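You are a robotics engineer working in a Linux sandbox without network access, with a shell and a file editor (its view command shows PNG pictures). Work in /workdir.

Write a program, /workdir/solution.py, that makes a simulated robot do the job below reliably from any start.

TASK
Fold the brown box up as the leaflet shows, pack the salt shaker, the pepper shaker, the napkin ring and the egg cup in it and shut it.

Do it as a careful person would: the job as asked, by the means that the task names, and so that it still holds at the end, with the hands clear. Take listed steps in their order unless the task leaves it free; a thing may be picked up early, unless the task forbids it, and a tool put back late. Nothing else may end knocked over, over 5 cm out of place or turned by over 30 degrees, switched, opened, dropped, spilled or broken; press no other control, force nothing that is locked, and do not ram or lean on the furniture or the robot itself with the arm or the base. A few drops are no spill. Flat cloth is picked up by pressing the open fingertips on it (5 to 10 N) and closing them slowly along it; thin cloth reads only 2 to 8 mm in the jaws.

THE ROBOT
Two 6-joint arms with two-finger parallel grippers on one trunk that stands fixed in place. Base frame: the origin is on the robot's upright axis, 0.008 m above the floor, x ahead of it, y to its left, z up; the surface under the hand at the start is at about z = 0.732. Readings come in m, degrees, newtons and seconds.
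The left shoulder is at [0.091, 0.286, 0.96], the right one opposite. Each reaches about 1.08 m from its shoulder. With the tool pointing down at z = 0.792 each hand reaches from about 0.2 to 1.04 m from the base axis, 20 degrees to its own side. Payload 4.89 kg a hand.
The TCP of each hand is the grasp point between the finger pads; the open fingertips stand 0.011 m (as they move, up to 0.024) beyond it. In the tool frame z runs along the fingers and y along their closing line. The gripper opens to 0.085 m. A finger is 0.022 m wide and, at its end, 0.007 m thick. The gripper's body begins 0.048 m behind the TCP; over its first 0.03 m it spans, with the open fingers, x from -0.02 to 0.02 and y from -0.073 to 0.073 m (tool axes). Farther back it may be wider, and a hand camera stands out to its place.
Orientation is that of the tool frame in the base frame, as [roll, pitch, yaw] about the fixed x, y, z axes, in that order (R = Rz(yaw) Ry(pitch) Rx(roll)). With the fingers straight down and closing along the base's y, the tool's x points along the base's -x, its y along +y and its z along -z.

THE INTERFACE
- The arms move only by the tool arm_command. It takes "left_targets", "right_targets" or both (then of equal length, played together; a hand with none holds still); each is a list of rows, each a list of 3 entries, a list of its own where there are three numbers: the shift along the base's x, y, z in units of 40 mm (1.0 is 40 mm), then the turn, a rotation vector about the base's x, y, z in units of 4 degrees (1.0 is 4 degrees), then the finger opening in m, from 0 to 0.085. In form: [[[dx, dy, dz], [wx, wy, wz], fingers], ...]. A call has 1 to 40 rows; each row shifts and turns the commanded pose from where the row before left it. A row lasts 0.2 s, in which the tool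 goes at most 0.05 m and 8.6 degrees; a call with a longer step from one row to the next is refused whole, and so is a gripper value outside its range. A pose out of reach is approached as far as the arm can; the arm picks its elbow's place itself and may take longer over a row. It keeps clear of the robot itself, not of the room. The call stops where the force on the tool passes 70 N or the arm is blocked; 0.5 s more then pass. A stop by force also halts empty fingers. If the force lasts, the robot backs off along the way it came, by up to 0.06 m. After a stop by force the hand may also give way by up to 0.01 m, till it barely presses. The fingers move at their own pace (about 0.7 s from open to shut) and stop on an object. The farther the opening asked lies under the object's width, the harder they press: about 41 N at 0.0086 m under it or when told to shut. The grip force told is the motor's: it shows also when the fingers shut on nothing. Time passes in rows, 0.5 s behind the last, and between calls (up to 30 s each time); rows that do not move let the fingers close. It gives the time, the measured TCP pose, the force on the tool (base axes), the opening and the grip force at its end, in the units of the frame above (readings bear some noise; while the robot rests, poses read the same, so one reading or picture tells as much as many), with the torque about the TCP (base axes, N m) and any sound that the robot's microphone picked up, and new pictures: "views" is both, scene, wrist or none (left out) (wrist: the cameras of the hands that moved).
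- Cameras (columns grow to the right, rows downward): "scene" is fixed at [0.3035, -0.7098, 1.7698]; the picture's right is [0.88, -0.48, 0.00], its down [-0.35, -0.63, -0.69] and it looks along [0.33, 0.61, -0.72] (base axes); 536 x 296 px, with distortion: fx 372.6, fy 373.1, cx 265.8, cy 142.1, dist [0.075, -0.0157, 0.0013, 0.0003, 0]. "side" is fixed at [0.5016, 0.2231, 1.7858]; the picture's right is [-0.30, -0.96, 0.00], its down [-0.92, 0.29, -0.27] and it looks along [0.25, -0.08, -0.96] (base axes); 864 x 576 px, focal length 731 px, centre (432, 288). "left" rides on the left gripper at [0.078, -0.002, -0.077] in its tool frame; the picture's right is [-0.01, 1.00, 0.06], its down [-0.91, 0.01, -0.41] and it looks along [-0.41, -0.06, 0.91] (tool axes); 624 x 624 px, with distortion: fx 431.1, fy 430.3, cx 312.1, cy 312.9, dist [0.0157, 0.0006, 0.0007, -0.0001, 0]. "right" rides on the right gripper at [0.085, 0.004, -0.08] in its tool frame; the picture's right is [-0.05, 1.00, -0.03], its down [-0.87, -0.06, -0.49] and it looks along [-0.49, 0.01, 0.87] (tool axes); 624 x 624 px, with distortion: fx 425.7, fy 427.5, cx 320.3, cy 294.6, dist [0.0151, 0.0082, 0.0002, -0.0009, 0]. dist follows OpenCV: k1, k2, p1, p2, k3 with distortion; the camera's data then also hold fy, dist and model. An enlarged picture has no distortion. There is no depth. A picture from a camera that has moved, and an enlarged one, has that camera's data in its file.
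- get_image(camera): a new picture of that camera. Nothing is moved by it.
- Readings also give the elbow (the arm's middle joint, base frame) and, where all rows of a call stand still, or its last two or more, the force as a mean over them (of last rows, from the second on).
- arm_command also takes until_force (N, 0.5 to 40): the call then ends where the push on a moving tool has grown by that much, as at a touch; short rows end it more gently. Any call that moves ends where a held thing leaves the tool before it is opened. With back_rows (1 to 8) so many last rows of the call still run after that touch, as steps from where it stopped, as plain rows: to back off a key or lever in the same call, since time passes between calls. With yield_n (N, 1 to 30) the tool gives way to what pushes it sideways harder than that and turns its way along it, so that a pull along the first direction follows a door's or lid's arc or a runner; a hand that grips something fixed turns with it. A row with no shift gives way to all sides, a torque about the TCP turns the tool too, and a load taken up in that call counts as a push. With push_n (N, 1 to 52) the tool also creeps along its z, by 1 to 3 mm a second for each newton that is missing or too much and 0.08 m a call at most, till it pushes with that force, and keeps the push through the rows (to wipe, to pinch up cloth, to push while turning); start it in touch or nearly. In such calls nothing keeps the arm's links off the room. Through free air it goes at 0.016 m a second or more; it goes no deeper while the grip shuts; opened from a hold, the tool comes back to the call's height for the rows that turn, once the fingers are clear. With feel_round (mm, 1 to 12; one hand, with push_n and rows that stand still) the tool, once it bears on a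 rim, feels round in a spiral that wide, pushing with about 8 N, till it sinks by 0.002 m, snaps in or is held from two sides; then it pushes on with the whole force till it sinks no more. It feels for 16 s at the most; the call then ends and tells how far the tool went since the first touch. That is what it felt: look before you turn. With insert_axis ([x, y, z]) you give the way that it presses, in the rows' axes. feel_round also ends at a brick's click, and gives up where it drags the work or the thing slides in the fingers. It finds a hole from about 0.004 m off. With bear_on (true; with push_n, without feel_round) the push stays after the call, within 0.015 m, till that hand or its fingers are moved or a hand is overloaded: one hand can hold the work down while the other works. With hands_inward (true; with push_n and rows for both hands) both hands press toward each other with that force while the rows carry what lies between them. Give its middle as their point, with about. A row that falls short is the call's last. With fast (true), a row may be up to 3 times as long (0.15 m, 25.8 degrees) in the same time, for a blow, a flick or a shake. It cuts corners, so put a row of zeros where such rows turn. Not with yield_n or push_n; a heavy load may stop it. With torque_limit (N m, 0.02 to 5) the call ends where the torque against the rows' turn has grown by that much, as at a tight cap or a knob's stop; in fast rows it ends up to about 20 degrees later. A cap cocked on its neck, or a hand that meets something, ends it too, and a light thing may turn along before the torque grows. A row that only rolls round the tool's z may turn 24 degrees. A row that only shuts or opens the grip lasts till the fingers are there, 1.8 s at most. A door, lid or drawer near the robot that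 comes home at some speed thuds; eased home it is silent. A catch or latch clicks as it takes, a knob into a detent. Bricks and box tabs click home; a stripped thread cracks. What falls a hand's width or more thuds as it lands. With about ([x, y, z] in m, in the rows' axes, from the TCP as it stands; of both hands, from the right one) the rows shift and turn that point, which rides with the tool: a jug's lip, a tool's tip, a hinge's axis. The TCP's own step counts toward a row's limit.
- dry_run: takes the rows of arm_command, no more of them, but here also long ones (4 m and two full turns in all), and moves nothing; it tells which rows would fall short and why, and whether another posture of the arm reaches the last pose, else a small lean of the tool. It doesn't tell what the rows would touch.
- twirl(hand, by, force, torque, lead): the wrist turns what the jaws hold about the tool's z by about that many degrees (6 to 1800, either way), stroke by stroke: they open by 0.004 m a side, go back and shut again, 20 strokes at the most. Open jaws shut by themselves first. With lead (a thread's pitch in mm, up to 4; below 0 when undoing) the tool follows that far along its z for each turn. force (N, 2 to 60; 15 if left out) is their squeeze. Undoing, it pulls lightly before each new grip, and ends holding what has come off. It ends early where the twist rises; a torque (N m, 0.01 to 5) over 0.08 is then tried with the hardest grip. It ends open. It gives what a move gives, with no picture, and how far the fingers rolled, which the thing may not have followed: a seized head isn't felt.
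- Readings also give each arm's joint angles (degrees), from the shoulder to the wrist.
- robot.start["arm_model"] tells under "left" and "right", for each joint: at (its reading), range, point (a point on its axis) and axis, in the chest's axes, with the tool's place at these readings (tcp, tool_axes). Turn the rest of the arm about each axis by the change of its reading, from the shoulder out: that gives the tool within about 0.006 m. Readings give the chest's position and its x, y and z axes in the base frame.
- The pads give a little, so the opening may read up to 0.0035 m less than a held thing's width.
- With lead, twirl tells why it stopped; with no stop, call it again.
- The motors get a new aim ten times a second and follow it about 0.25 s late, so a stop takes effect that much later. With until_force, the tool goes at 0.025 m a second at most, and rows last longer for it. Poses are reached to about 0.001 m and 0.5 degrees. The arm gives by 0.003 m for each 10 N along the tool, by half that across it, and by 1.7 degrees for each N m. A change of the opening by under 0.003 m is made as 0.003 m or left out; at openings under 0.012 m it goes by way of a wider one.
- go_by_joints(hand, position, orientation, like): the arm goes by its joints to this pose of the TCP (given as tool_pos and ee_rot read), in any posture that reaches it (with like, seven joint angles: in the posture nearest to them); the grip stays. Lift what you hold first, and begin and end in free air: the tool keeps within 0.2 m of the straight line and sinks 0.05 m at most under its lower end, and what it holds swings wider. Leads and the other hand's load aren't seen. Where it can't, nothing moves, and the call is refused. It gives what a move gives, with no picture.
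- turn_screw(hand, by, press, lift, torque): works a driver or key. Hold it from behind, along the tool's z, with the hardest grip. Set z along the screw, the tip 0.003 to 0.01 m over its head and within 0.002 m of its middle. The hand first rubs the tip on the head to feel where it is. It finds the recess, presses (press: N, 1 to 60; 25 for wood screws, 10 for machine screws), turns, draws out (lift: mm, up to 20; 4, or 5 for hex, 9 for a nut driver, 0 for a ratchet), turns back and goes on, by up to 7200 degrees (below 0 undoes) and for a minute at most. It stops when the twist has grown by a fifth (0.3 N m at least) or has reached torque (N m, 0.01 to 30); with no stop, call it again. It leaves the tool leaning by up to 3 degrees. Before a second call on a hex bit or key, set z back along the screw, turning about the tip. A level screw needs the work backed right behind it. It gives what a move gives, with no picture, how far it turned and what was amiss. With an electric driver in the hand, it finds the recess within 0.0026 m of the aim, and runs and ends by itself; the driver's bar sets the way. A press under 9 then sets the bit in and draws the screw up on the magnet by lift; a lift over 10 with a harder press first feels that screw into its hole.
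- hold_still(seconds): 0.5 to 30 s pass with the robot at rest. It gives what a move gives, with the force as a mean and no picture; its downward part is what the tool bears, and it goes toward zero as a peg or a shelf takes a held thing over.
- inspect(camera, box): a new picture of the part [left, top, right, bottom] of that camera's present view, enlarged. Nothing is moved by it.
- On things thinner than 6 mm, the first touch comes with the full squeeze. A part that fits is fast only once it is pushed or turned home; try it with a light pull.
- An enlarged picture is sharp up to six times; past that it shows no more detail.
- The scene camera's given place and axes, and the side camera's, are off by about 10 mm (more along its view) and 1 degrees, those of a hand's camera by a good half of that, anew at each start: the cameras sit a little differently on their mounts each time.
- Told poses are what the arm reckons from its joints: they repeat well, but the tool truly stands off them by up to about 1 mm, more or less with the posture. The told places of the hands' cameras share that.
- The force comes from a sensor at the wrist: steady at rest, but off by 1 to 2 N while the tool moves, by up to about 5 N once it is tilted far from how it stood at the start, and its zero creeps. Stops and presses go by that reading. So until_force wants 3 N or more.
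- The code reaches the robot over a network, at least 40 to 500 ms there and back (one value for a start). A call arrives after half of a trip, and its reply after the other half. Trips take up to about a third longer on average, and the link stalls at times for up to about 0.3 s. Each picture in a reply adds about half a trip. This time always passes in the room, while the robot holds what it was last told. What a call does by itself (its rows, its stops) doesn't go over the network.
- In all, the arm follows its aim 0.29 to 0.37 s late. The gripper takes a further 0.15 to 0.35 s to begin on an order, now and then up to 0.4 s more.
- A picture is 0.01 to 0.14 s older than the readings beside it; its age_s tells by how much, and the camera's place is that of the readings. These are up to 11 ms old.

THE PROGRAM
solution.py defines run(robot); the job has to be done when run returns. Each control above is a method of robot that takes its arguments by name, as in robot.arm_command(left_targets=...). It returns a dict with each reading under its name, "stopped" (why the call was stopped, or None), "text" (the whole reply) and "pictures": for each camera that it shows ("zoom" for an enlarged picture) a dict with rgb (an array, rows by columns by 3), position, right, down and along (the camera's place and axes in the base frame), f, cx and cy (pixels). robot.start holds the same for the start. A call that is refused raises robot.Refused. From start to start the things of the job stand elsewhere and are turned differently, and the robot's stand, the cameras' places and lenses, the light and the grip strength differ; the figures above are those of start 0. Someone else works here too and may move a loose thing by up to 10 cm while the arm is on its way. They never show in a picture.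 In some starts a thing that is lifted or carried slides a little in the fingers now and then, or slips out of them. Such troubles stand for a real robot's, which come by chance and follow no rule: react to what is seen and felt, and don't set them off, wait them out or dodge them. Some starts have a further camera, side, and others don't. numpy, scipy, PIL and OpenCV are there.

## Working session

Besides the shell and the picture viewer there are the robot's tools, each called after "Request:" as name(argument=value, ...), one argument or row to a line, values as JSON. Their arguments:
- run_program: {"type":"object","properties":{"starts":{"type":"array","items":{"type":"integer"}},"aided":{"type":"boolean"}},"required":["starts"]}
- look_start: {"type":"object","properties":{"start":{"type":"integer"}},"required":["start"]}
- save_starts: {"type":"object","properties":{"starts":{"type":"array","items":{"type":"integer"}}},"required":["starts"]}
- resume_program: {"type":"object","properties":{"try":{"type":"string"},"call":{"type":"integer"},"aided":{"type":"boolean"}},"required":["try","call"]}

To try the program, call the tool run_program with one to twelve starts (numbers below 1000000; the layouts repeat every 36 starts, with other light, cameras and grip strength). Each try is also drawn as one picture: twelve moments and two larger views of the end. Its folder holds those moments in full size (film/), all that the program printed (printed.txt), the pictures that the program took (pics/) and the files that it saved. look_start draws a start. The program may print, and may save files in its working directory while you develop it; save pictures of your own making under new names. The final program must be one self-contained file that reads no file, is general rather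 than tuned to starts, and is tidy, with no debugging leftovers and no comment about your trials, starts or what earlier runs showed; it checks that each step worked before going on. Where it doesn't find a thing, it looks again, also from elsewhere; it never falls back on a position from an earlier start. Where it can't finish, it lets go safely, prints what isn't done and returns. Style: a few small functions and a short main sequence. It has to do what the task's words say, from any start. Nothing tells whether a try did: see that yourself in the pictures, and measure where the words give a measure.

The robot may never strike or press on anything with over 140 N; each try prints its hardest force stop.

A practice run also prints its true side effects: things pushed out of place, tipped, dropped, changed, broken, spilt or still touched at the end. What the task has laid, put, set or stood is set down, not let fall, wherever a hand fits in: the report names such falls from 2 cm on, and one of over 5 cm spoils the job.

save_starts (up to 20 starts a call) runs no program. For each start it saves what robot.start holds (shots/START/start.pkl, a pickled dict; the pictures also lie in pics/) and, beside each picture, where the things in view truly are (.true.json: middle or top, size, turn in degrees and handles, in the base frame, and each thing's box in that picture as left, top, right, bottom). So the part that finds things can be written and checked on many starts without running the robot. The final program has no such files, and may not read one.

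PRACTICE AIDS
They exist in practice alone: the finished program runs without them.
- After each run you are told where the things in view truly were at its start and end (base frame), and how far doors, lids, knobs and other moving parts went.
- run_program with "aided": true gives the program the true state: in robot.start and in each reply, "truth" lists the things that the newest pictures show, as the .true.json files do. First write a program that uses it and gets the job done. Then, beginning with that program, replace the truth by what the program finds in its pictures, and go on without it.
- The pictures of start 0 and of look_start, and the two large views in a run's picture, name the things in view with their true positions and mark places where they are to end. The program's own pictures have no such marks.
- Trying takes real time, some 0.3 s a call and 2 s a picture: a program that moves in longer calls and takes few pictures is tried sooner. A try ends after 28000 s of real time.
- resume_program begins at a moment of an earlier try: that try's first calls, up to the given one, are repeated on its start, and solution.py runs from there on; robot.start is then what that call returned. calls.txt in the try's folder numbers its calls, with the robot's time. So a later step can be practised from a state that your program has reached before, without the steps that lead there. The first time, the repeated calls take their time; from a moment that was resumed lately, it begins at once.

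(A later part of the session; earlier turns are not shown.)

Request:
run_program(
  starts=[9,10,0,13,23,31,126,109,143,110],
  aided=true,
)

```text
start 9: the program ran to its end; ended at 849 s after 378 calls; force stops 0; side effects: none; picture: runs/039_start9/film.png
truly, at the start (base frame, m): brown box middle [0.61, 0.053, 0.748], turned 149.0 degrees; salt shaker middle [0.474, 0.343, 0.767], turned -99.0 degrees; brown box inside top [0.609, 0.052, 0.75], turned 149.0 degrees; pepper shaker middle [0.706, 0.452, 0.767], turned 112.0 degrees; napkin ring middle [0.592, 0.304, 0.761], turned 31.0 degrees; egg cup middle [0.665, 0.333, 0.768], turned 60.0 degrees; brown box back wall middle [0.551, -0.044, 0.748], turned to -0.0 degrees (shut 90.0, open 0.0); brown box left back ear middle [0.653, -0.104, 0.748], turned to 0.0 degrees (shut 90.0, open 0.0); brown box right back ear middle [0.45, 0.017, 0.748], turned to 0.0 degrees (shut 90.0, open 0.0); brown box lid middle [0.496, -0.137, 0.748], turned to 0.0 degrees (shut 90.0, open 0.0); brown box left side middle [0.711, -0.008, 0.748], turned to 0.0 degrees (shut 90.0, open 0.0); brown box right side middle [0.508, 0.114, 0.748], turned to 0.0 degrees (shut 90.0, open 0.0); brown box left lid wing middle [0.586, -0.195, 0.748], turned to 0.0 degrees (shut 90.0, open 0.0); brown box right lid wing middle [0.402, -0.084, 0.748], turned to 0.0 degrees (shut 90.0, open 0.0); brown box front wall middle [0.668, 0.15, 0.748], turned to -0.0 degrees (shut 90.0, open 0.0); brown box lid flap middle [0.442, -0.225, 0.748], turned to 0.0 degrees (shut 90.0, open 0.0)
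truly, at the end (base frame, m): brown box middle [0.536, 0.006, 0.748], turned 90.0 degrees; salt shaker middle [0.559, -0.03, 0.77], turned -139.0 degrees; brown box inside top [0.535, 0.006, 0.75], turned 90.0 degrees; pepper shaker middle [0.498, 0.041, 0.77], turned 141.0 degrees; napkin ring middle [0.557, 0.044, 0.764], turned 85.0 degrees; egg cup middle [0.495, -0.027, 0.771], turned 31.0 degrees; brown box right lid wing middle [0.533, 0.091, 0.781], turned to 95.5 degrees (shut 90.0, open 0.0); brown box left lid wing middle [0.535, -0.079, 0.781], turned to 95.9 degrees (shut 90.0, open 0.0); brown box right side middle [0.536, 0.097, 0.775], turned to 90.4 degrees (shut 90.0, open 0.0); brown box left side middle [0.537, -0.086, 0.775], turned to 89.3 degrees (shut 90.0, open 0.0); brown box lid middle [0.531, 0.006, 0.801], turned to 91.3 degrees (shut 90.0, open 0.0); brown box left back ear middle [0.454, -0.057, 0.775], turned to 89.5 degrees (shut 90.0, open 0.0); brown box right back ear middle [0.453, 0.067, 0.775], turned to 89.6 degrees (shut 90.0, open 0.0); brown box wall top middle [0.62, 0.007, 0.802], turned to 78.5 degrees (shut 90.0, open 0.0); brown box right front ear middle [0.619, 0.069, 0.775], turned to 89.6 degrees (shut 90.0, open 0.0); brown box back wall middle [0.449, 0.005, 0.775], turned to 88.9 degrees (shut 90.0, open 0.0)
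truly, parts that move: brown box back wall turns from 90 (shut) to 0 (open) degrees: -0 at the start, -0.9 to 90.5 on the way, 88.9 at the end; brown box left back ear turns from 90 (shut) to 0 (open) degrees: 0 at the start, -35.6 to 143.4 on the way, 89.5 at the end; brown box right back ear turns from 90 (shut) to 0 (open) degrees: 0 at the start, -47.3 to 147.4 on the way, 89.6 at the end; brown box lid turns from 90 (shut) to 0 (open) degrees: 0 at the start, -1.7 to 91.3 on the way, 91.3 at the end; brown box left side turns from 90 (shut) to 0 (open) degrees: 0 at the start, 0 to 148.6 on the way, 89.3 at the end; brown box right side turns from 90 (shut) to 0 (open) degrees: 0 at the start, 0 to 151.5 on the way, 90.4 at the end; brown box left lid wing turns from 90 (shut) to 0 (open) degrees: 0 at the start, 0 to 160.6 on the way, 95.9 at the end; brown box right lid wing turns from 90 (shut) to 0 (open) degrees: 0 at the start, 0 to 159.9 on the way, 95.5 at the end

start 10: the program ran to its end; ended at 395 s after 201 calls; force stops 0; side effects: none; picture: runs/039_start10/film.png
truly, at the start (base frame, m): brown box middle [0.663, 0.088, 0.738], turned 66.0 degrees; salt shaker middle [0.807, 0.335, 0.758], turned -12.0 degrees; brown box inside top [0.661, 0.089, 0.74], turned 66.0 degrees; pepper shaker middle [1.06, 0.265, 0.758], turned -127.0 degrees; napkin ring middle [0.75, 0.354, 0.751], turned 154.0 degrees; egg cup middle [0.629, 0.345, 0.756], turned 65.0 degrees; brown box right lid wing middle [0.501, 0.278, 0.738], turned to 0.0 degrees (shut 90.0, open 0.0); brown box right back ear middle [0.608, 0.242, 0.738], turned to 0.0 degrees (shut 90.0, open 0.0); brown box lid middle [0.46, 0.178, 0.738], turned to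 -0.0 degrees (shut 90.0, open 0.0); brown box lid flap middle [0.366, 0.221, 0.738], turned to -0.0 degrees (shut 90.0, open 0.0); brown box left side middle [0.615, -0.02, 0.738], turned to 0.0 degrees (shut 90.0, open 0.0); brown box back wall middle [0.559, 0.135, 0.738], turned to -0.0 degrees (shut 90.0, open 0.0); brown box left back ear middle [0.512, 0.026, 0.738], turned to 0.0 degrees (shut 90.0, open 0.0); brown box right side middle [0.711, 0.196, 0.738], turned to -0.0 degrees (shut 90.0, open 0.0); brown box left front ear middle [0.717, -0.065, 0.738], turned to -0.0 degrees (shut 90.0, open 0.0); brown box left lid wing middle [0.414, 0.082, 0.738], turned to 0.0 degrees (shut 90.0, open 0.0)
truly, at the end (base frame, m): brown box middle [0.562, -0.004, 0.738], turned 93.0 degrees; salt shaker middle [0.807, 0.335, 0.758], turned -12.0 degrees; brown box inside top [0.56, -0.004, 0.74], turned 93.0 degrees; pepper shaker middle [1.06, 0.265, 0.758], turned -127.0 degrees; napkin ring middle [0.75, 0.354, 0.751], turned 154.0 degrees; egg cup middle [0.629, 0.345, 0.756], turned 65.0 degrees; brown box inner wall middle [0.656, 0.001, 0.796], turned to 51.9 degrees (shut 90.0, open 0.0); brown box wall top middle [0.681, 0.002, 0.783], turned to 54.8 degrees (shut 90.0, open 0.0); brown box front wall middle [0.665, 0.001, 0.759], turned to 50.6 degrees (shut 90.0, open 0.0); brown box right front ear middle [0.644, 0.063, 0.765], turned to 86.2 degrees (shut 90.0, open 0.0); brown box left front ear middle [0.65, -0.062, 0.765], turned to 86.7 degrees (shut 90.0, open 0.0); brown box right side middle [0.557, 0.088, 0.765], turned to 88.7 degrees (shut 90.0, open 0.0); brown box left side middle [0.567, -0.096, 0.765], turned to 89.4 degrees (shut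 90.0, open 0.0); brown box right back ear middle [0.445, 0.091, 0.765], turned to -17.0 degrees (shut 90.0, open 0.0); brown box back wall middle [0.449, -0.01, 0.739], turned to -0.0 degrees (shut 90.0, open 0.0); brown box left back ear middle [0.456, -0.112, 0.765], turned to -20.1 degrees (shut 90.0, open 0.0)
truly, parts that move: brown box right lid wing turns from 90 (shut) to 0 (open) degrees: 0 at the start, 0 to 0 on the way, 0 at the end; brown box right back ear turns from 90 (shut) to 0 (open) degrees: 0 at the start, -35.3 to 0 on the way, -17 at the end; brown box lid turns from 90 (shut) to 0 (open) degrees: -0 at the start, -0.2 to -0 on the way, -0.2 at the end; brown box lid flap turns from 90 (shut) to 0 (open) degrees: -0 at the start, -0 to -0 on the way, -0 at the end; brown box left side turns from 90 (shut) to 0 (open) degrees: 0 at the start, 0 to 149.8 on the way, 89.4 at the end; brown box back wall turns from 90 (shut) to 0 (open) degrees: -0 at the start, -0.3 to 0.1 on the way, -0 at the end; brown box left back ear turns from 90 (shut) to 0 (open) degrees: 0 at the start, -40.7 to 0 on the way, -20.1 at the end; brown box right side turns from 90 (shut) to 0 (open) degrees: -0 at the start, -0 to 148.5 on the way, 88.7 at the end

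start 0: the program ran to its end; ended at 397 s after 197 calls; force stops 0; side effects: none; picture: runs/039_start0/film.png
truly, at the start (base frame, m): brown box middle [0.678, 0.05, 0.733], turned 131.0 degrees; salt shaker middle [0.945, 0.232, 0.752], turned 50.0 degrees; brown box inside top [0.677, 0.049, 0.735], turned 131.0 degrees; pepper shaker middle [1.005, 0.279, 0.752], turned -73.0 degrees; napkin ring middle [0.899, 0.373, 0.746], turned 93.0 degrees; egg cup middle [0.862, 0.454, 0.751], turned 172.0 degrees; brown box lid middle [0.51, -0.094, 0.733], turned to 0.0 degrees (shut 90.0, open 0.0); brown box back wall middle [0.592, -0.024, 0.733], turned to -0.0 degrees (shut 90.0, open 0.0); brown box left lid wing middle [0.577, -0.178, 0.733], turned to 0.0 degrees (shut 90.0, open 0.0); brown box left back ear middle [0.669, -0.113, 0.733], turned to 0.0 degrees (shut 90.0, open 0.0); brown box right lid wing middle [0.437, -0.014, 0.733], turned to 0.0 degrees (shut 90.0, open 0.0); brown box right back ear middle [0.516, 0.067, 0.733], turned to 0.0 degrees (shut 90.0, open 0.0); brown box lid flap middle [0.431, -0.161, 0.733], turned to 0.0 degrees (shut 90.0, open 0.0); brown box left side middle [0.755, -0.04, 0.733], turned to 0.0 degrees (shut 90.0, open 0.0); brown box right side middle [0.601, 0.14, 0.733], turned to 0.0 degrees (shut 90.0, open 0.0); brown box front wall middle [0.764, 0.124, 0.733], turned to -0.0 degrees (shut 90.0, open 0.0)
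truly, at the end (base frame, m): brown box middle [0.565, 0.002, 0.734], turned 88.0 degrees; salt shaker middle [0.945, 0.232, 0.752], turned 50.0 degrees; brown box inside top [0.563, 0.002, 0.735], turned 88.0 degrees; pepper shaker middle [1.005, 0.279, 0.752], turned -73.0 degrees; napkin ring middle [0.899, 0.373, 0.746], turned 93.0 degrees; egg cup middle [0.862, 0.454, 0.751], turned 172.0 degrees; brown box wall top middle [0.648, -0.002, 0.787], turned to 77.4 degrees (shut 90.0, open 0.0); brown box inner wall middle [0.644, -0.001, 0.762], turned to 101.6 degrees (shut 90.0, open 0.0); brown box front wall middle [0.651, -0.002, 0.76], turned to 89.6 degrees (shut 90.0, open 0.0); brown box right front ear middle [0.65, 0.06, 0.76], turned to 89.6 degrees (shut 90.0, open 0.0); brown box left front ear middle [0.645, -0.064, 0.76], turned to 89.6 degrees (shut 90.0, open 0.0); brown box right side middle [0.568, 0.093, 0.76], turned to 90.3 degrees (shut 90.0, open 0.0); brown box left side middle [0.561, -0.089, 0.76], turned to 90.2 degrees (shut 90.0, open 0.0); brown box right back ear middle [0.458, 0.107, 0.76], turned to -19.2 degrees (shut 90.0, open 0.0); brown box back wall middle [0.451, 0.007, 0.734], turned to 0.2 degrees (shut 90.0, open 0.0); brown box left back ear middle [0.449, -0.093, 0.76], turned to -16.8 degrees (shut 90.0, open 0.0)
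truly, parts that move: brown box lid turns from 90 (shut) to 0 (open) degrees: 0 at the start, -0.1 to 0 on the way, -0.1 at the end; brown box back wall turns from 90 (shut) to 0 (open) degrees: -0 at the start, -0.4 to 0.2 on the way, 0.2 at the end; brown box left lid wing turns from 90 (shut) to 0 (open) degrees: 0 at the start, 0 to 0 on the way, 0 at the end; brown box left back ear turns from 90 (shut) to 0 (open) degrees: 0 at the start, -34.6 to 0 on the way, -16.8 at the end; brown box right lid wing turns from 90 (shut) to 0 (open) degrees: 0 at the start, 0 to 0 on the way, 0 at the end; brown box right back ear turns from 90 (shut) to 0 (open) degrees: 0 at the start, -39.5 to 0 on the way, -19.2 at the end; brown box lid flap turns from 90 (shut) to 0 (open) degrees: 0 at the start, 0 to 0 on the way, -0 at the end; brown box left side turns from 90 (shut) to 0 (open) degrees: 0 at the start, 0 to 148.3 on the way, 90.2 at the end

start 13: the program ran to its end; ended at 946 s after 386 calls; force stops 0; side effects: none; picture: runs/039_start13/film.png
truly, at the start (base frame, m): brown box middle [0.786, 0.041, 0.734], turned 158.0 degrees; salt shaker middle [0.996, 0.148, 0.752], turned 99.0 degrees; brown box inside top [0.786, 0.039, 0.736], turned 158.0 degrees; pepper shaker middle [0.973, 0.218, 0.752], turned 127.0 degrees; napkin ring middle [0.854, 0.272, 0.747], turned 132.0 degrees; egg cup middle [0.707, 0.286, 0.752], turned -170.0 degrees; brown box right lid wing middle [0.603, -0.128, 0.734], turned to 0.0 degrees (shut 90.0, open 0.0); brown box right back ear middle [0.635, -0.02, 0.734], turned to 0.0 degrees (shut 90.0, open 0.0); brown box lid middle [0.704, -0.165, 0.734], turned to 0.0 degrees (shut 90.0, open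 0.0); brown box back wall middle [0.744, -0.064, 0.734], turned to -0.0 degrees (shut 90.0, open 0.0); brown box lid flap middle [0.665, -0.261, 0.734], turned to 0.0 degrees (shut 90.0, open 0.0); brown box right side middle [0.677, 0.085, 0.734], turned to 0.0 degrees (shut 90.0, open 0.0); brown box right front ear middle [0.719, 0.189, 0.734], turned to -0.0 degrees (shut 90.0, open 0.0); brown box left lid wing middle [0.802, -0.208, 0.734], turned to 0.0 degrees (shut 90.0, open 0.0); brown box left back ear middle [0.854, -0.108, 0.734], turned to 0.0 degrees (shut 90.0, open 0.0)
truly, at the end (base frame, m): brown box middle [0.582, -0.027, 0.734], turned 86.0 degrees; salt shaker middle [0.598, -0.063, 0.755], turned 79.0 degrees; brown box inside top [0.58, -0.027, 0.736], turned 86.0 degrees; pepper shaker middle [0.607, 0.006, 0.755], turned 127.0 degrees; napkin ring middle [0.542, 0.014, 0.75], turned 175.0 degrees; egg cup middle [0.54, -0.059, 0.755], turned -128.0 degrees; brown box left lid wing middle [0.571, -0.111, 0.766], turned to 96.1 degrees (shut 90.0, open 0.0); brown box right lid wing middle [0.584, 0.058, 0.766], turned to 97.1 degrees (shut 90.0, open 0.0); brown box left side middle [0.575, -0.118, 0.761], turned to 89.3 degrees (shut 90.0, open 0.0); brown box right side middle [0.588, 0.064, 0.761], turned to 89.9 degrees (shut 90.0, open 0.0); brown box right back ear middle [0.503, 0.041, 0.761], turned to 89.5 degrees (shut 90.0, open 0.0); brown box lid middle [0.575, -0.026, 0.787], turned to 92.7 degrees (shut 90.0, open 0.0); brown box left back ear middle [0.494, -0.083, 0.761], turned to 89.6 degrees (shut 90.0, open 0.0); brown box left front ear middle [0.66, -0.095, 0.761], turned to 89.6 degrees (shut 90.0, open 0.0);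 brown box wall top middle [0.665, -0.033, 0.788], turned to 85.1 degrees (shut 90.0, open 0.0); brown box back wall middle [0.494, -0.02, 0.761], turned to 87.7 degrees (shut 90.0, open 0.0)
truly, parts that move: brown box right lid wing turns from 90 (shut) to 0 (open) degrees: 0 at the start, 0 to 162.6 on the way, 97.1 at the end; brown box right back ear turns from 90 (shut) to 0 (open) degrees: 0 at the start, -40.5 to 147.5 on the way, 89.5 at the end; brown box lid turns from 90 (shut) to 0 (open) degrees: 0 at the start, -1.6 to 92.7 on the way, 92.7 at the end; brown box back wall turns from 90 (shut) to 0 (open) degrees: -0 at the start, -1.7 to 90.5 on the way, 87.7 at the end; brown box lid flap turns from 90 (shut) to 0 (open) degrees: 0 at the start, 0 to 102.8 on the way, 87 at the end; brown box right side turns from 90 (shut) to 0 (open) degrees: 0 at the start, 0 to 149.7 on the way, 89.9 at the end; brown box right front ear turns from 90 (shut) to 0 (open) degrees: -0 at the start, -40.5 to 143.8 on the way, 89.6 at the end; brown box left lid wing turns from 90 (shut) to 0 (open) degrees: 0 at the start, 0 to 161.1 on the way, 96.1 at the end

start 23: the program ran to its end; ended at 768 s after 377 calls; force stops 0; side effects: none; picture: runs/039_start23/film.png
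truly, at the start (base frame, m): brown box middle [0.737, -0.01, 0.751], turned 79.0 degrees; salt shaker middle [0.749, 0.35, 0.77], turned -28.0 degrees; brown box inside top [0.735, -0.01, 0.753], turned 79.0 degrees; pepper shaker middle [0.748, 0.23, 0.77], turned 117.0 degrees; napkin ring middle [0.836, 0.213, 0.763], turned -23.0 degrees; egg cup middle [0.627, 0.295, 0.768], turned 173.0 degrees; brown box left lid wing middle [0.495, -0.071, 0.751], turned to 0.0 degrees (shut 90.0, open 0.0); brown box left back ear middle [0.603, -0.104, 0.751], turned to 0.0 degrees (shut 90.0, open 0.0); brown box back wall middle [0.626, 0.012, 0.751], turned to -0.0 degrees (shut 90.0, open 0.0); brown box lid middle [0.52, 0.034, 0.751], turned to 0.0 degrees (shut 90.0, open 0.0); brown box left side middle [0.713, -0.126, 0.751], turned to 0.0 degrees (shut 90.0, open 0.0); brown box lid flap middle [0.418, 0.054, 0.751], turned to 0.0 degrees (shut 90.0, open 0.0); brown box right lid wing middle [0.538, 0.14, 0.751], turned to 0.0 degrees (shut 90.0, open 0.0); brown box right back ear middle [0.65, 0.128, 0.751], turned to 0.0 degrees (shut 90.0, open 0.0); brown box right side middle [0.76, 0.106, 0.751], turned to 0.0 degrees (shut 90.0, open 0.0); brown box left front ear middle [0.824, -0.148, 0.751], turned to -0.0 degrees (shut 90.0, open 0.0)
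truly, at the end (base frame, m): brown box middle [0.571, 0.002, 0.751], turned 87.0 degrees; salt shaker middle [0.588, -0.034, 0.773], turned -58.0 degrees; brown box inside top [0.569, 0.002, 0.753], turned 87.0 degrees; pepper shaker middle [0.596, 0.036, 0.773], turned 157.0 degrees; napkin ring middle [0.529, -0.03, 0.766], turned 7.0 degrees; egg cup middle [0.535, 0.038, 0.771], turned -155.0 degrees; brown box left lid wing middle [0.564, -0.083, 0.783], turned to 95.6 degrees (shut 90.0, open 0.0); brown box right lid wing middle [0.573, 0.087, 0.783], turned to 96.3 degrees (shut 90.0, open 0.0); brown box left side middle [0.566, -0.09, 0.778], turned to 89.3 degrees (shut 90.0, open 0.0); brown box right side middle [0.575, 0.093, 0.778], turned to 89.8 degrees (shut 90.0, open 0.0); brown box lid middle [0.565, 0.002, 0.803], turned to 91.3 degrees (shut 90.0, open 0.0); brown box right back ear middle [0.49, 0.069, 0.778], turned to 89.6 degrees (shut 90.0, open 0.0); brown box left back ear middle [0.484, -0.056, 0.778], turned to 89.6 degrees (shut 90.0, open 0.0); brown box wall top middle [0.654, -0.002, 0.805], turned to 78.7 degrees (shut 90.0, open 0.0); brown box left front ear middle [0.651, -0.065, 0.778], turned to 89.6 degrees (shut 90.0, open 0.0); brown box back wall middle [0.484, 0.007, 0.778], turned to 89.4 degrees (shut 90.0, open 0.0)
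truly, parts that move: brown box left lid wing turns from 90 (shut) to 0 (open) degrees: 0 at the start, 0 to 160.8 on the way, 95.6 at the end; brown box left back ear turns from 90 (shut) to 0 (open) degrees: 0 at the start, -39.8 to 146 on the way, 89.6 at the end; brown box back wall turns from 90 (shut) to 0 (open) degrees: -0 at the start, -0.3 to 90.5 on the way, 89.4 at the end; brown box lid turns from 90 (shut) to 0 (open) degrees: 0 at the start, -1.7 to 91.3 on the way, 91.3 at the end; brown box left side turns from 90 (shut) to 0 (open) degrees: 0 at the start, 0 to 149.6 on the way, 89.3 at the end; brown box lid flap turns from 90 (shut) to 0 (open) degrees: 0 at the start, 0 to 104.2 on the way, 88.8 at the end; brown box right lid wing turns from 90 (shut) to 0 (open) degrees: 0 at the start, 0 to 161.3 on the way, 96.3 at the end; brown box right back ear turns from 90 (shut) to 0 (open) degrees: 0 at the start, -35.3 to 146.9 on the way, 89.6 at the end

start 31: the program ran to its end; ended at 986 s after 413 calls; force stops 0; side effects: none; picture: runs/039_start31/film.png
truly, at the start (base frame, m): brown box middle [0.708, 0.079, 0.748], turned 160.0 degrees; salt shaker middle [0.967, 0.287, 0.766], turned 8.0 degrees; brown box inside top [0.707, 0.078, 0.749], turned 160.0 degrees; pepper shaker middle [0.764, 0.305, 0.766], turned 172.0 degrees; napkin ring middle [0.794, 0.424, 0.761], turned 111.0 degrees; egg cup middle [0.847, 0.263, 0.766], turned -39.0 degrees; brown box lid middle [0.632, -0.129, 0.748], turned to 0.0 degrees (shut 90.0, open 0.0); brown box left lid wing middle [0.732, -0.169, 0.748], turned to 0.0 degrees (shut 90.0, open 0.0); brown box lid flap middle [0.597, -0.226, 0.748], turned to 0.0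 degrees (shut 90.0, open 0.0); brown box back wall middle [0.669, -0.027, 0.748], turned to -0.0 degrees (shut 90.0, open 0.0); brown box right lid wing middle [0.53, -0.095, 0.748], turned to 0.0 degrees (shut 90.0, open 0.0); brown box left back ear middle [0.78, -0.067, 0.748], turned to 0.0 degrees (shut 90.0, open 0.0); brown box right back ear middle [0.558, 0.014, 0.748], turned to 0.0 degrees (shut 90.0, open 0.0); brown box right front ear middle [0.635, 0.225, 0.748], turned to -0.0 degrees (shut 90.0, open 0.0); brown box left side middle [0.819, 0.039, 0.748], turned to 0.0 degrees (shut 90.0, open 0.0); brown box right side middle [0.597, 0.12, 0.748], turned to 0.0 degrees (shut 90.0, open 0.0)
truly, at the end (base frame, m): brown box middle [0.567, 0.003, 0.748], turned 85.0 degrees; salt shaker middle [0.593, 0.035, 0.769], turned 9.0 degrees; brown box inside top [0.566, 0.003, 0.749], turned 85.0 degrees; pepper shaker middle [0.587, -0.034, 0.769], turned -147.0 degrees; napkin ring middle [0.53, 0.042, 0.764], turned 151.0 degrees; egg cup middle [0.523, -0.028, 0.769], turned -32.0 degrees; brown box left lid wing middle [0.556, -0.081, 0.779], turned to 95.4 degrees (shut 90.0, open 0.0); brown box left side middle [0.559, -0.089, 0.774], turned to 89.4 degrees (shut 90.0, open 0.0); brown box right lid wing middle [0.571, 0.088, 0.779], turned to 95.6 degrees (shut 90.0, open 0.0); brown box right side middle [0.576, 0.094, 0.774], turned to 90.0 degrees (shut 90.0, open 0.0); brown box lid middle [0.56, 0.003, 0.799], turned to 93.3 degrees (shut 90.0, open 0.0); brown box right back ear middle [0.49, 0.072, 0.774], turned to 89.5 degrees (shut 90.0, open 0.0); brown box left back ear middle [0.479, -0.052, 0.774], turned to 89.7 degrees (shut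 90.0, open 0.0); brown box wall top middle [0.65, -0.005, 0.801], turned to 78.6 degrees (shut 90.0, open 0.0); brown box left front ear middle [0.645, -0.067, 0.774], turned to 89.6 degrees (shut 90.0, open 0.0); brown box back wall middle [0.48, 0.011, 0.774], turned to 87.7 degrees (shut 90.0, open 0.0)
truly, parts that move: brown box lid turns from 90 (shut) to 0 (open) degrees: 0 at the start, -1.6 to 93.3 on the way, 93.3 at the end; brown box left lid wing turns from 90 (shut) to 0 (open) degrees: 0 at the start, 0 to 160.7 on the way, 95.4 at the end; brown box lid flap turns from 90 (shut) to 0 (open) degrees: 0 at the start, 0 to 102.5 on the way, 86.6 at the end; brown box back wall turns from 90 (shut) to 0 (open) degrees: -0 at the start, -1.8 to 90.5 on the way, 87.7 at the end; brown box right lid wing turns from 90 (shut) to 0 (open) degrees: 0 at the start, 0 to 160.5 on the way, 95.6 at the end; brown box left back ear turns from 90 (shut) to 0 (open) degrees: 0 at the start, -42.9 to 148 on the way, 89.7 at the end; brown box right back ear turns from 90 (shut) to 0 (open) degrees: 0 at the start, -29.9 to 147.4 on the way, 89.5 at the end; brown box right front ear turns from 90 (shut) to 0 (open) degrees: -0 at the start, -29.9 to 143.1 on the way, 89.6 at the end

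start 126: the program ran to its end; ended at 808 s after 389 calls; force stops 0; side effects: none; picture: runs/039_start126/film.png
truly, at the start (base frame, m): brown box middle [0.741, -0.06, 0.742], turned 130.0 degrees; salt shaker middle [0.882, 0.211, 0.76], turned 167.0 degrees; brown box inside top [0.74, -0.061, 0.744], turned 130.0 degrees; pepper shaker middle [1.031, 0.194, 0.76], turned 56.0 degrees; napkin ring middle [0.958, 0.106, 0.756], turned 100.0 degrees; egg cup middle [0.741, 0.25, 0.762], turned -104.0 degrees; brown box lid middle [0.571, -0.202, 0.742], turned to 0.0 degrees (shut 90.0, open 0.0); brown box lid flap middle [0.492, -0.268, 0.742], turned to 0.0 degrees (shut 90.0, open 0.0); brown box right lid wing middle [0.5, -0.121, 0.742], turned to 0.0 degrees (shut 90.0, open 0.0); brown box left lid wing middle [0.638, -0.286, 0.742], turned to 0.0 degrees (shut 90.0, open 0.0); brown box back wall middle [0.654, -0.132, 0.742], turned to -0.0 degrees (shut 90.0, open 0.0); brown box right back ear middle [0.579, -0.041, 0.742], turned to 0.0 degrees (shut 90.0, open 0.0); brown box left back ear middle [0.73, -0.223, 0.742], turned to 0.0 degrees (shut 90.0, open 0.0); brown box right side middle [0.666, 0.031, 0.742], turned to 0.0 degrees (shut 90.0, open 0.0); brown box left side middle [0.817, -0.151, 0.742], turned to 0.0 degrees (shut 90.0, open 0.0); brown box right front ear middle [0.752, 0.103, 0.742], turned to -0.0 degrees (shut 90.0, open 0.0)
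truly, at the end (base frame, m): brown box middle [0.579, -0.034, 0.742], turned 88.0 degrees; salt shaker middle [0.601, -0.07, 0.763], turned 168.0 degrees; brown box inside top [0.577, -0.034, 0.744], turned 88.0 degrees; pepper shaker middle [0.611, 0.01, 0.763], turned 76.0 degrees; napkin ring middle [0.538, -0.067, 0.759], turned -6.0 degrees; egg cup middle [0.541, 0.003, 0.765], turned -102.0 degrees; brown box right lid wing middle [0.578, 0.051, 0.774], turned to 95.4 degrees (shut 90.0, open 0.0); brown box left lid wing middle [0.573, -0.119, 0.774], turned to 94.7 degrees (shut 90.0, open 0.0); brown box right side middle [0.582, 0.057, 0.769], turned to 90.0 degrees (shut 90.0, open 0.0); brown box left side middle [0.576, -0.126, 0.769], turned to 89.3 degrees (shut 90.0, open 0.0); brown box right back ear middle [0.497, 0.031, 0.769], turned to 89.5 degrees (shut 90.0, open 0.0); brown box lid middle [0.572, -0.034, 0.795], turned to 92.7 degrees (shut 90.0, open 0.0); brown box left back ear middle [0.494, -0.094, 0.769], turned to 89.6 degrees (shut 90.0, open 0.0); brown box back wall middle [0.491, -0.031, 0.769], turned to 87.6 degrees (shut 90.0, open 0.0); brown box left front ear middle [0.66, -0.099, 0.769], turned to 89.6 degrees (shut 90.0, open 0.0); brown box wall top middle [0.662, -0.036, 0.796], turned to 83.7 degrees (shut 90.0, open 0.0)
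truly, parts that move: brown box lid turns from 90 (shut) to 0 (open) degrees: 0 at the start, -1.9 to 92.7 on the way, 92.7 at the end; brown box lid flap turns from 90 (shut) to 0 (open) degrees: 0 at the start, 0 to 102.3 on the way, 87.1 at the end; brown box right lid wing turns from 90 (shut) to 0 (open) degrees: 0 at the start, 0 to 160.4 on the way, 95.4 at the end; brown box left lid wing turns from 90 (shut) to 0 (open) degrees: 0 at the start, 0 to 159.5 on the way, 94.7 at the end; brown box back wall turns from 90 (shut) to 0 (open) degrees: -0 at the start, -1 to 90.5 on the way, 87.6 at the end; brown box right back ear turns from 90 (shut) to 0 (open) degrees: 0 at the start, -41.1 to 146.8 on the way, 89.5 at the end; brown box left back ear turns from 90 (shut) to 0 (open) degrees: 0 at the start, -30.4 to 146.2 on the way, 89.6 at the end; brown box right side turns from 90 (shut) to 0 (open) degrees: 0 at the start, 0 to 149.9 on the way, 90 at the end

start 109: the program ran to its end; ended at 771 s after 388 calls; force stops 0; side effects: none; picture: runs/039_start109/film.png
truly, at the start (base frame, m): brown box middle [0.673, 0.01, 0.736], turned 130.0 degrees; salt shaker middle [0.765, 0.23, 0.754], turned 123.0 degrees; brown box inside top [0.671, 0.009, 0.738], turned 130.0 degrees; pepper shaker middle [0.846, 0.255, 0.754], turned -15.0 degrees; napkin ring middle [0.725, 0.351, 0.749], turned -90.0 degrees; egg cup middle [0.679, 0.278, 0.754], turned -44.0 degrees; brown box lid middle [0.502, -0.131, 0.736], turned to 0.0 degrees (shut 90.0, open 0.0); brown box back wall middle [0.586, -0.062, 0.736], turned to -0.0 degrees (shut 90.0, open 0.0); brown box left lid wing middle [0.569, -0.216, 0.736], turned to 0.0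 degrees (shut 90.0, open 0.0); brown box left back ear middle [0.662, -0.152, 0.736], turned to 0.0 degrees (shut 90.0, open 0.0); brown box right lid wing middle [0.431, -0.05, 0.736], turned to 0.0 degrees (shut 90.0, open 0.0); brown box lid flap middle [0.423, -0.197, 0.736], turned to 0.0 degrees (shut 90.0, open 0.0); brown box right back ear middle [0.511, 0.029, 0.736], turned to 0.0 degrees (shut 90.0, open 0.0); brown box left side middle [0.748, -0.081, 0.736], turned to 0.0 degrees (shut 90.0, open 0.0); brown box right side middle [0.597, 0.101, 0.736], turned to 0.0 degrees (shut 90.0, open 0.0); brown box front wall middle [0.76, 0.083, 0.736], turned to -0.0 degrees (shut 90.0, open 0.0)
truly, at the end (base frame, m): brown box middle [0.554, -0.019, 0.736], turned 82.0 degrees; salt shaker middle [0.57, -0.055, 0.757], turned 160.0 degrees; brown box inside top [0.552, -0.019, 0.738], turned 82.0 degrees; pepper shaker middle [0.582, 0.011, 0.757], turned 3.0 degrees; napkin ring middle [0.518, 0.022, 0.752], turned -32.0 degrees; egg cup middle [0.511, -0.05, 0.757], turned -54.0 degrees; brown box left lid wing middle [0.538, -0.103, 0.769], turned to 95.9 degrees (shut 90.0, open 0.0); brown box left side middle [0.541, -0.11, 0.763], turned to 89.3 degrees (shut 90.0, open 0.0); brown box right lid wing middle [0.562, 0.066, 0.769], turned to 95.5 degrees (shut 90.0, open 0.0); brown box lid middle [0.547, -0.018, 0.789], turned to 92.5 degrees (shut 90.0, open 0.0); brown box right side middle [0.566, 0.072, 0.763], turned to 89.9 degrees (shut 90.0, open 0.0); brown box right back ear middle [0.48, 0.054, 0.763], turned to 89.5 degrees (shut 90.0, open 0.0); brown box left back ear middle [0.462, -0.069, 0.763], turned to 89.7 degrees (shut 90.0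, open 0.0); brown box wall top middle [0.636, -0.031, 0.79], turned to 78.8 degrees (shut 90.0, open 0.0); brown box left front ear middle [0.628, -0.092, 0.763], turned to 89.6 degrees (shut 90.0, open 0.0); brown box back wall middle [0.467, -0.007, 0.763], turned to 87.7 degrees (shut 90.0, open 0.0)
truly, parts that move: brown box lid turns from 90 (shut) to 0 (open) degrees: 0 at the start, -1.7 to 92.5 on the way, 92.5 at the end; brown box back wall turns from 90 (shut) to 0 (open) degrees: -0 at the start, -1 to 90.5 on the way, 87.7 at the end; brown box left lid wing turns from 90 (shut) to 0 (open) degrees: 0 at the start, 0 to 161.3 on the way, 95.9 at the end; brown box left back ear turns from 90 (shut) to 0 (open) degrees: 0 at the start, -31.8 to 147.2 on the way, 89.7 at the end; brown box right lid wing turns from 90 (shut) to 0 (open) degrees: 0 at the start, 0 to 160.4 on the way, 95.5 at the end; brown box lid flap turns from 90 (shut) to 0 (open) degrees: 0 at the start, 0 to 102.4 on the way, 87.2 at the end; brown box right back ear turns from 90 (shut) to 0 (open) degrees: 0 at the start, -28.8 to 147.3 on the way, 89.5 at the end; brown box left side turns from 90 (shut) to 0 (open) degrees: 0 at the start, 0 to 147.7 on the way, 89.3 at the end

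start 143: the program ran to its end; ended at 345 s after 182 calls; force stops 1, the hardest at 91 N; side effects: none; picture: runs/039_start143/film.png
truly, at the start (base frame, m): brown box middle [0.601, 0.023, 0.732], turned 139.0 degrees; salt shaker middle [0.781, 0.382, 0.75], turned -145.0 degrees; brown box inside top [0.6, 0.021, 0.733], turned 139.0 degrees; pepper shaker middle [0.79, 0.159, 0.75], turned -132.0 degrees; napkin ring middle [0.82, 0.29, 0.745], turned -78.0 degrees; egg cup middle [0.684, 0.357, 0.749], turned -57.0 degrees; brown box back wall middle [0.527, -0.063, 0.732], turned to -0.0 degrees (shut 90.0, open 0.0); brown box left back ear middle [0.617, -0.14, 0.732], turned to 0.0 degrees (shut 90.0, open 0.0); brown box left side middle [0.691, -0.055, 0.732], turned to 0.0 degrees (shut 90.0, open 0.0); brown box lid middle [0.456, -0.144, 0.732], turned to 0.0 degrees (shut 90.0, open 0.0); brown box right back ear middle [0.439, 0.015, 0.732], turned to 0.0 degrees (shut 90.0, open 0.0); brown box left lid wing middle [0.535, -0.218, 0.732], turned to 0.0 degrees (shut 90.0, open 0.0); brown box right side middle [0.512, 0.1, 0.732], turned to 0.0 degrees (shut 90.0, open 0.0); brown box right front ear middle [0.586, 0.185, 0.732], turned to -0.0 degrees (shut 90.0, open 0.0); brown box right lid wing middle [0.373, -0.076, 0.732], turned to 0.0 degrees (shut 90.0, open 0.0); brown box front wall middle [0.676, 0.108, 0.732], turned to -0.0 degrees (shut 90.0, open 0.0)
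truly, at the end (base frame, m): brown box middle [0.57, -0.014, 0.732], turned 105.0 degrees; salt shaker middle [0.781, 0.382, 0.75], turned -145.0 degrees; brown box inside top [0.568, -0.015, 0.733], turned 105.0 degrees; pepper shaker middle [0.79, 0.159, 0.75], turned -132.0 degrees; napkin ring middle [0.82, 0.29, 0.745], turned -78.0 degrees; egg cup middle [0.684, 0.357, 0.749], turned -57.0 degrees; brown box inner wall middle [0.663, 0.011, 0.793], turned to 44.7 degrees (shut 90.0, open 0.0); brown box wall top middle [0.685, 0.017, 0.776], turned to 53.6 degrees (shut 90.0, open 0.0); brown box front wall middle [0.67, 0.013, 0.752], turned to 50.4 degrees (shut 90.0, open 0.0); brown box right front ear middle [0.635, 0.069, 0.759], turned to 85.9 degrees (shut 90.0, open 0.0); brown box left front ear middle [0.669, -0.053, 0.759], turned to 86.0 degrees (shut 90.0, open 0.0); brown box left side middle [0.594, -0.103, 0.758], turned to 88.5 degrees (shut 90.0, open 0.0); brown box right side middle [0.545, 0.074, 0.758], turned to 88.3 degrees (shut 90.0, open 0.0); brown box left back ear middle [0.489, -0.141, 0.758], turned to -16.5 degrees (shut 90.0, open 0.0); brown box back wall middle [0.461, -0.045, 0.732], turned to -0.1 degrees (shut 90.0, open 0.0); brown box right back ear middle [0.436, 0.053, 0.758], turned to -15.8 degrees (shut 90.0, open 0.0)
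truly, parts that move: brown box back wall turns from 90 (shut) to 0 (open) degrees: -0 at the start, -0.2 to -0 on the way, -0.1 at the end; brown box left back ear turns from 90 (shut) to 0 (open) degrees: 0 at the start, -34.4 to 0 on the way, -16.5 at the end; brown box left side turns from 90 (shut) to 0 (open) degrees: 0 at the start, 0 to 148.3 on the way, 88.5 at the end; brown box lid turns from 90 (shut) to 0 (open) degrees: 0 at the start, 0 to 0 on the way, -0 at the end; brown box right back ear turns from 90 (shut) to 0 (open) degrees: 0 at the start, -33.3 to 0 on the way, -15.8 at the end; brown box left lid wing turns from 90 (shut) to 0 (open) degrees: 0 at the start, 0 to 0 on the way, 0 at the end; brown box right side turns from 90 (shut) to 0 (open) degrees: 0 at the start, 0 to 148 on the way, 88.3 at the end; brown box right front ear turns from 90 (shut) to 0 (open) degrees: -0 at the start, -33.3 to 142.9 on the way, 85.9 at the end

start 110: the program ran to its end; ended at 985 s after 441 calls; force stops 0; side effects: none; picture: runs/039_start110/film.png
truly, at the start (base frame, m): brown box middle [0.631, 0.138, 0.749], turned 143.0 degrees; salt shaker middle [0.893, 0.407, 0.766], turned 119.0 degrees; brown box inside top [0.63, 0.137, 0.751], turned 143.0 degrees; pepper shaker middle [0.784, 0.363, 0.766], turned 79.0 degrees; napkin ring middle [0.535, 0.353, 0.763], turned 81.0 degrees; egg cup middle [0.749, 0.489, 0.767], turned -112.0 degrees; brown box back wall middle [0.563, 0.048, 0.749], turned to -0.0 degrees (shut 90.0, open 0.0); brown box right front ear middle [0.604, 0.299, 0.749], turned to -0.0 degrees (shut 90.0, open 0.0); brown box lid middle [0.499, -0.039, 0.749], turned to 0.0 degrees (shut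 90.0, open 0.0); brown box left back ear middle [0.658, -0.022, 0.749], turned to 0.0 degrees (shut 90.0, open 0.0); brown box right back ear middle [0.469, 0.119, 0.749], turned to 0.0 degrees (shut 90.0, open 0.0); brown box left lid wing middle [0.583, -0.106, 0.749], turned to 0.0 degrees (shut 90.0, open 0.0); brown box right lid wing middle [0.41, 0.023, 0.749], turned to 0.0 degrees (shut 90.0, open 0.0); brown box right side middle [0.536, 0.209, 0.749], turned to 0.0 degrees (shut 90.0, open 0.0); brown box left side middle [0.726, 0.068, 0.749], turned to 0.0 degrees (shut 90.0, open 0.0); brown box lid flap middle [0.437, -0.122, 0.749], turned to 0.0 degrees (shut 90.0, open 0.0)
truly, at the end (base frame, m): brown box middle [0.567, 0.01, 0.749], turned 88.0 degrees; salt shaker middle [0.588, -0.028, 0.769], turned -55.0 degrees; brown box inside top [0.565, 0.01, 0.751], turned 88.0 degrees; pepper shaker middle [0.59, 0.042, 0.769], turned 38.0 degrees; napkin ring middle [0.523, -0.024, 0.766], turned 109.0 degrees; egg cup middle [0.527, 0.047, 0.77], turned -85.0 degrees; brown box right lid wing middle [0.566, 0.095, 0.783], turned to 95.7 degrees (shut 90.0, open 0.0); brown box left lid wing middle [0.561, -0.075, 0.783], turned to 94.8 degrees (shut 90.0, open 0.0); brown box right side middle [0.569, 0.102, 0.776], turned to 90.1 degrees (shut 90.0, open 0.0); brown box left side middle [0.564, -0.082, 0.776], turned to 89.2 degrees (shut 90.0, open 0.0); brown box lid middle [0.559, 0.01, 0.804], turned to 91.3 degrees (shut 90.0, open 0.0); brown box right back ear middle [0.485, 0.075, 0.776], turned to 89.5 degrees (shut 90.0, open 0.0); brown box left back ear middle [0.481, -0.05, 0.776], turned to 89.5 degrees (shut 90.0, open 0.0); brown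 box back wall middle [0.479, 0.013, 0.776], turned to 87.5 degrees (shut 90.0, open 0.0); brown box left front ear middle [0.648, -0.055, 0.776], turned to 89.6 degrees (shut 90.0, open 0.0); brown box wall top middle [0.65, 0.008, 0.803], turned to 78.8 degrees (shut 90.0, open 0.0)
truly, parts that move: brown box back wall turns from 90 (shut) to 0 (open) degrees: -0 at the start, -1 to 90.5 on the way, 87.5 at the end; brown box right front ear turns from 90 (shut) to 0 (open) degrees: -0 at the start, -37.7 to 144.4 on the way, 89.6 at the end; brown box lid turns from 90 (shut) to 0 (open) degrees: 0 at the start, -1.7 to 91.3 on the way, 91.3 at the end; brown box left back ear turns from 90 (shut) to 0 (open) degrees: 0 at the start, -31.7 to 144.5 on the way, 89.5 at the end; brown box right back ear turns from 90 (shut) to 0 (open) degrees: 0 at the start, -37.6 to 148 on the way, 89.5 at the end; brown box left lid wing turns from 90 (shut) to 0 (open) degrees: 0 at the start, 0 to 160.1 on the way, 94.8 at the end; brown box right lid wing turns from 90 (shut) to 0 (open) degrees: 0 at the start, 0 to 161 on the way, 95.7 at the end; brown box right side turns from 90 (shut) to 0 (open) degrees: 0 at the start, 0 to 149 on the way, 90.1 at the end
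```

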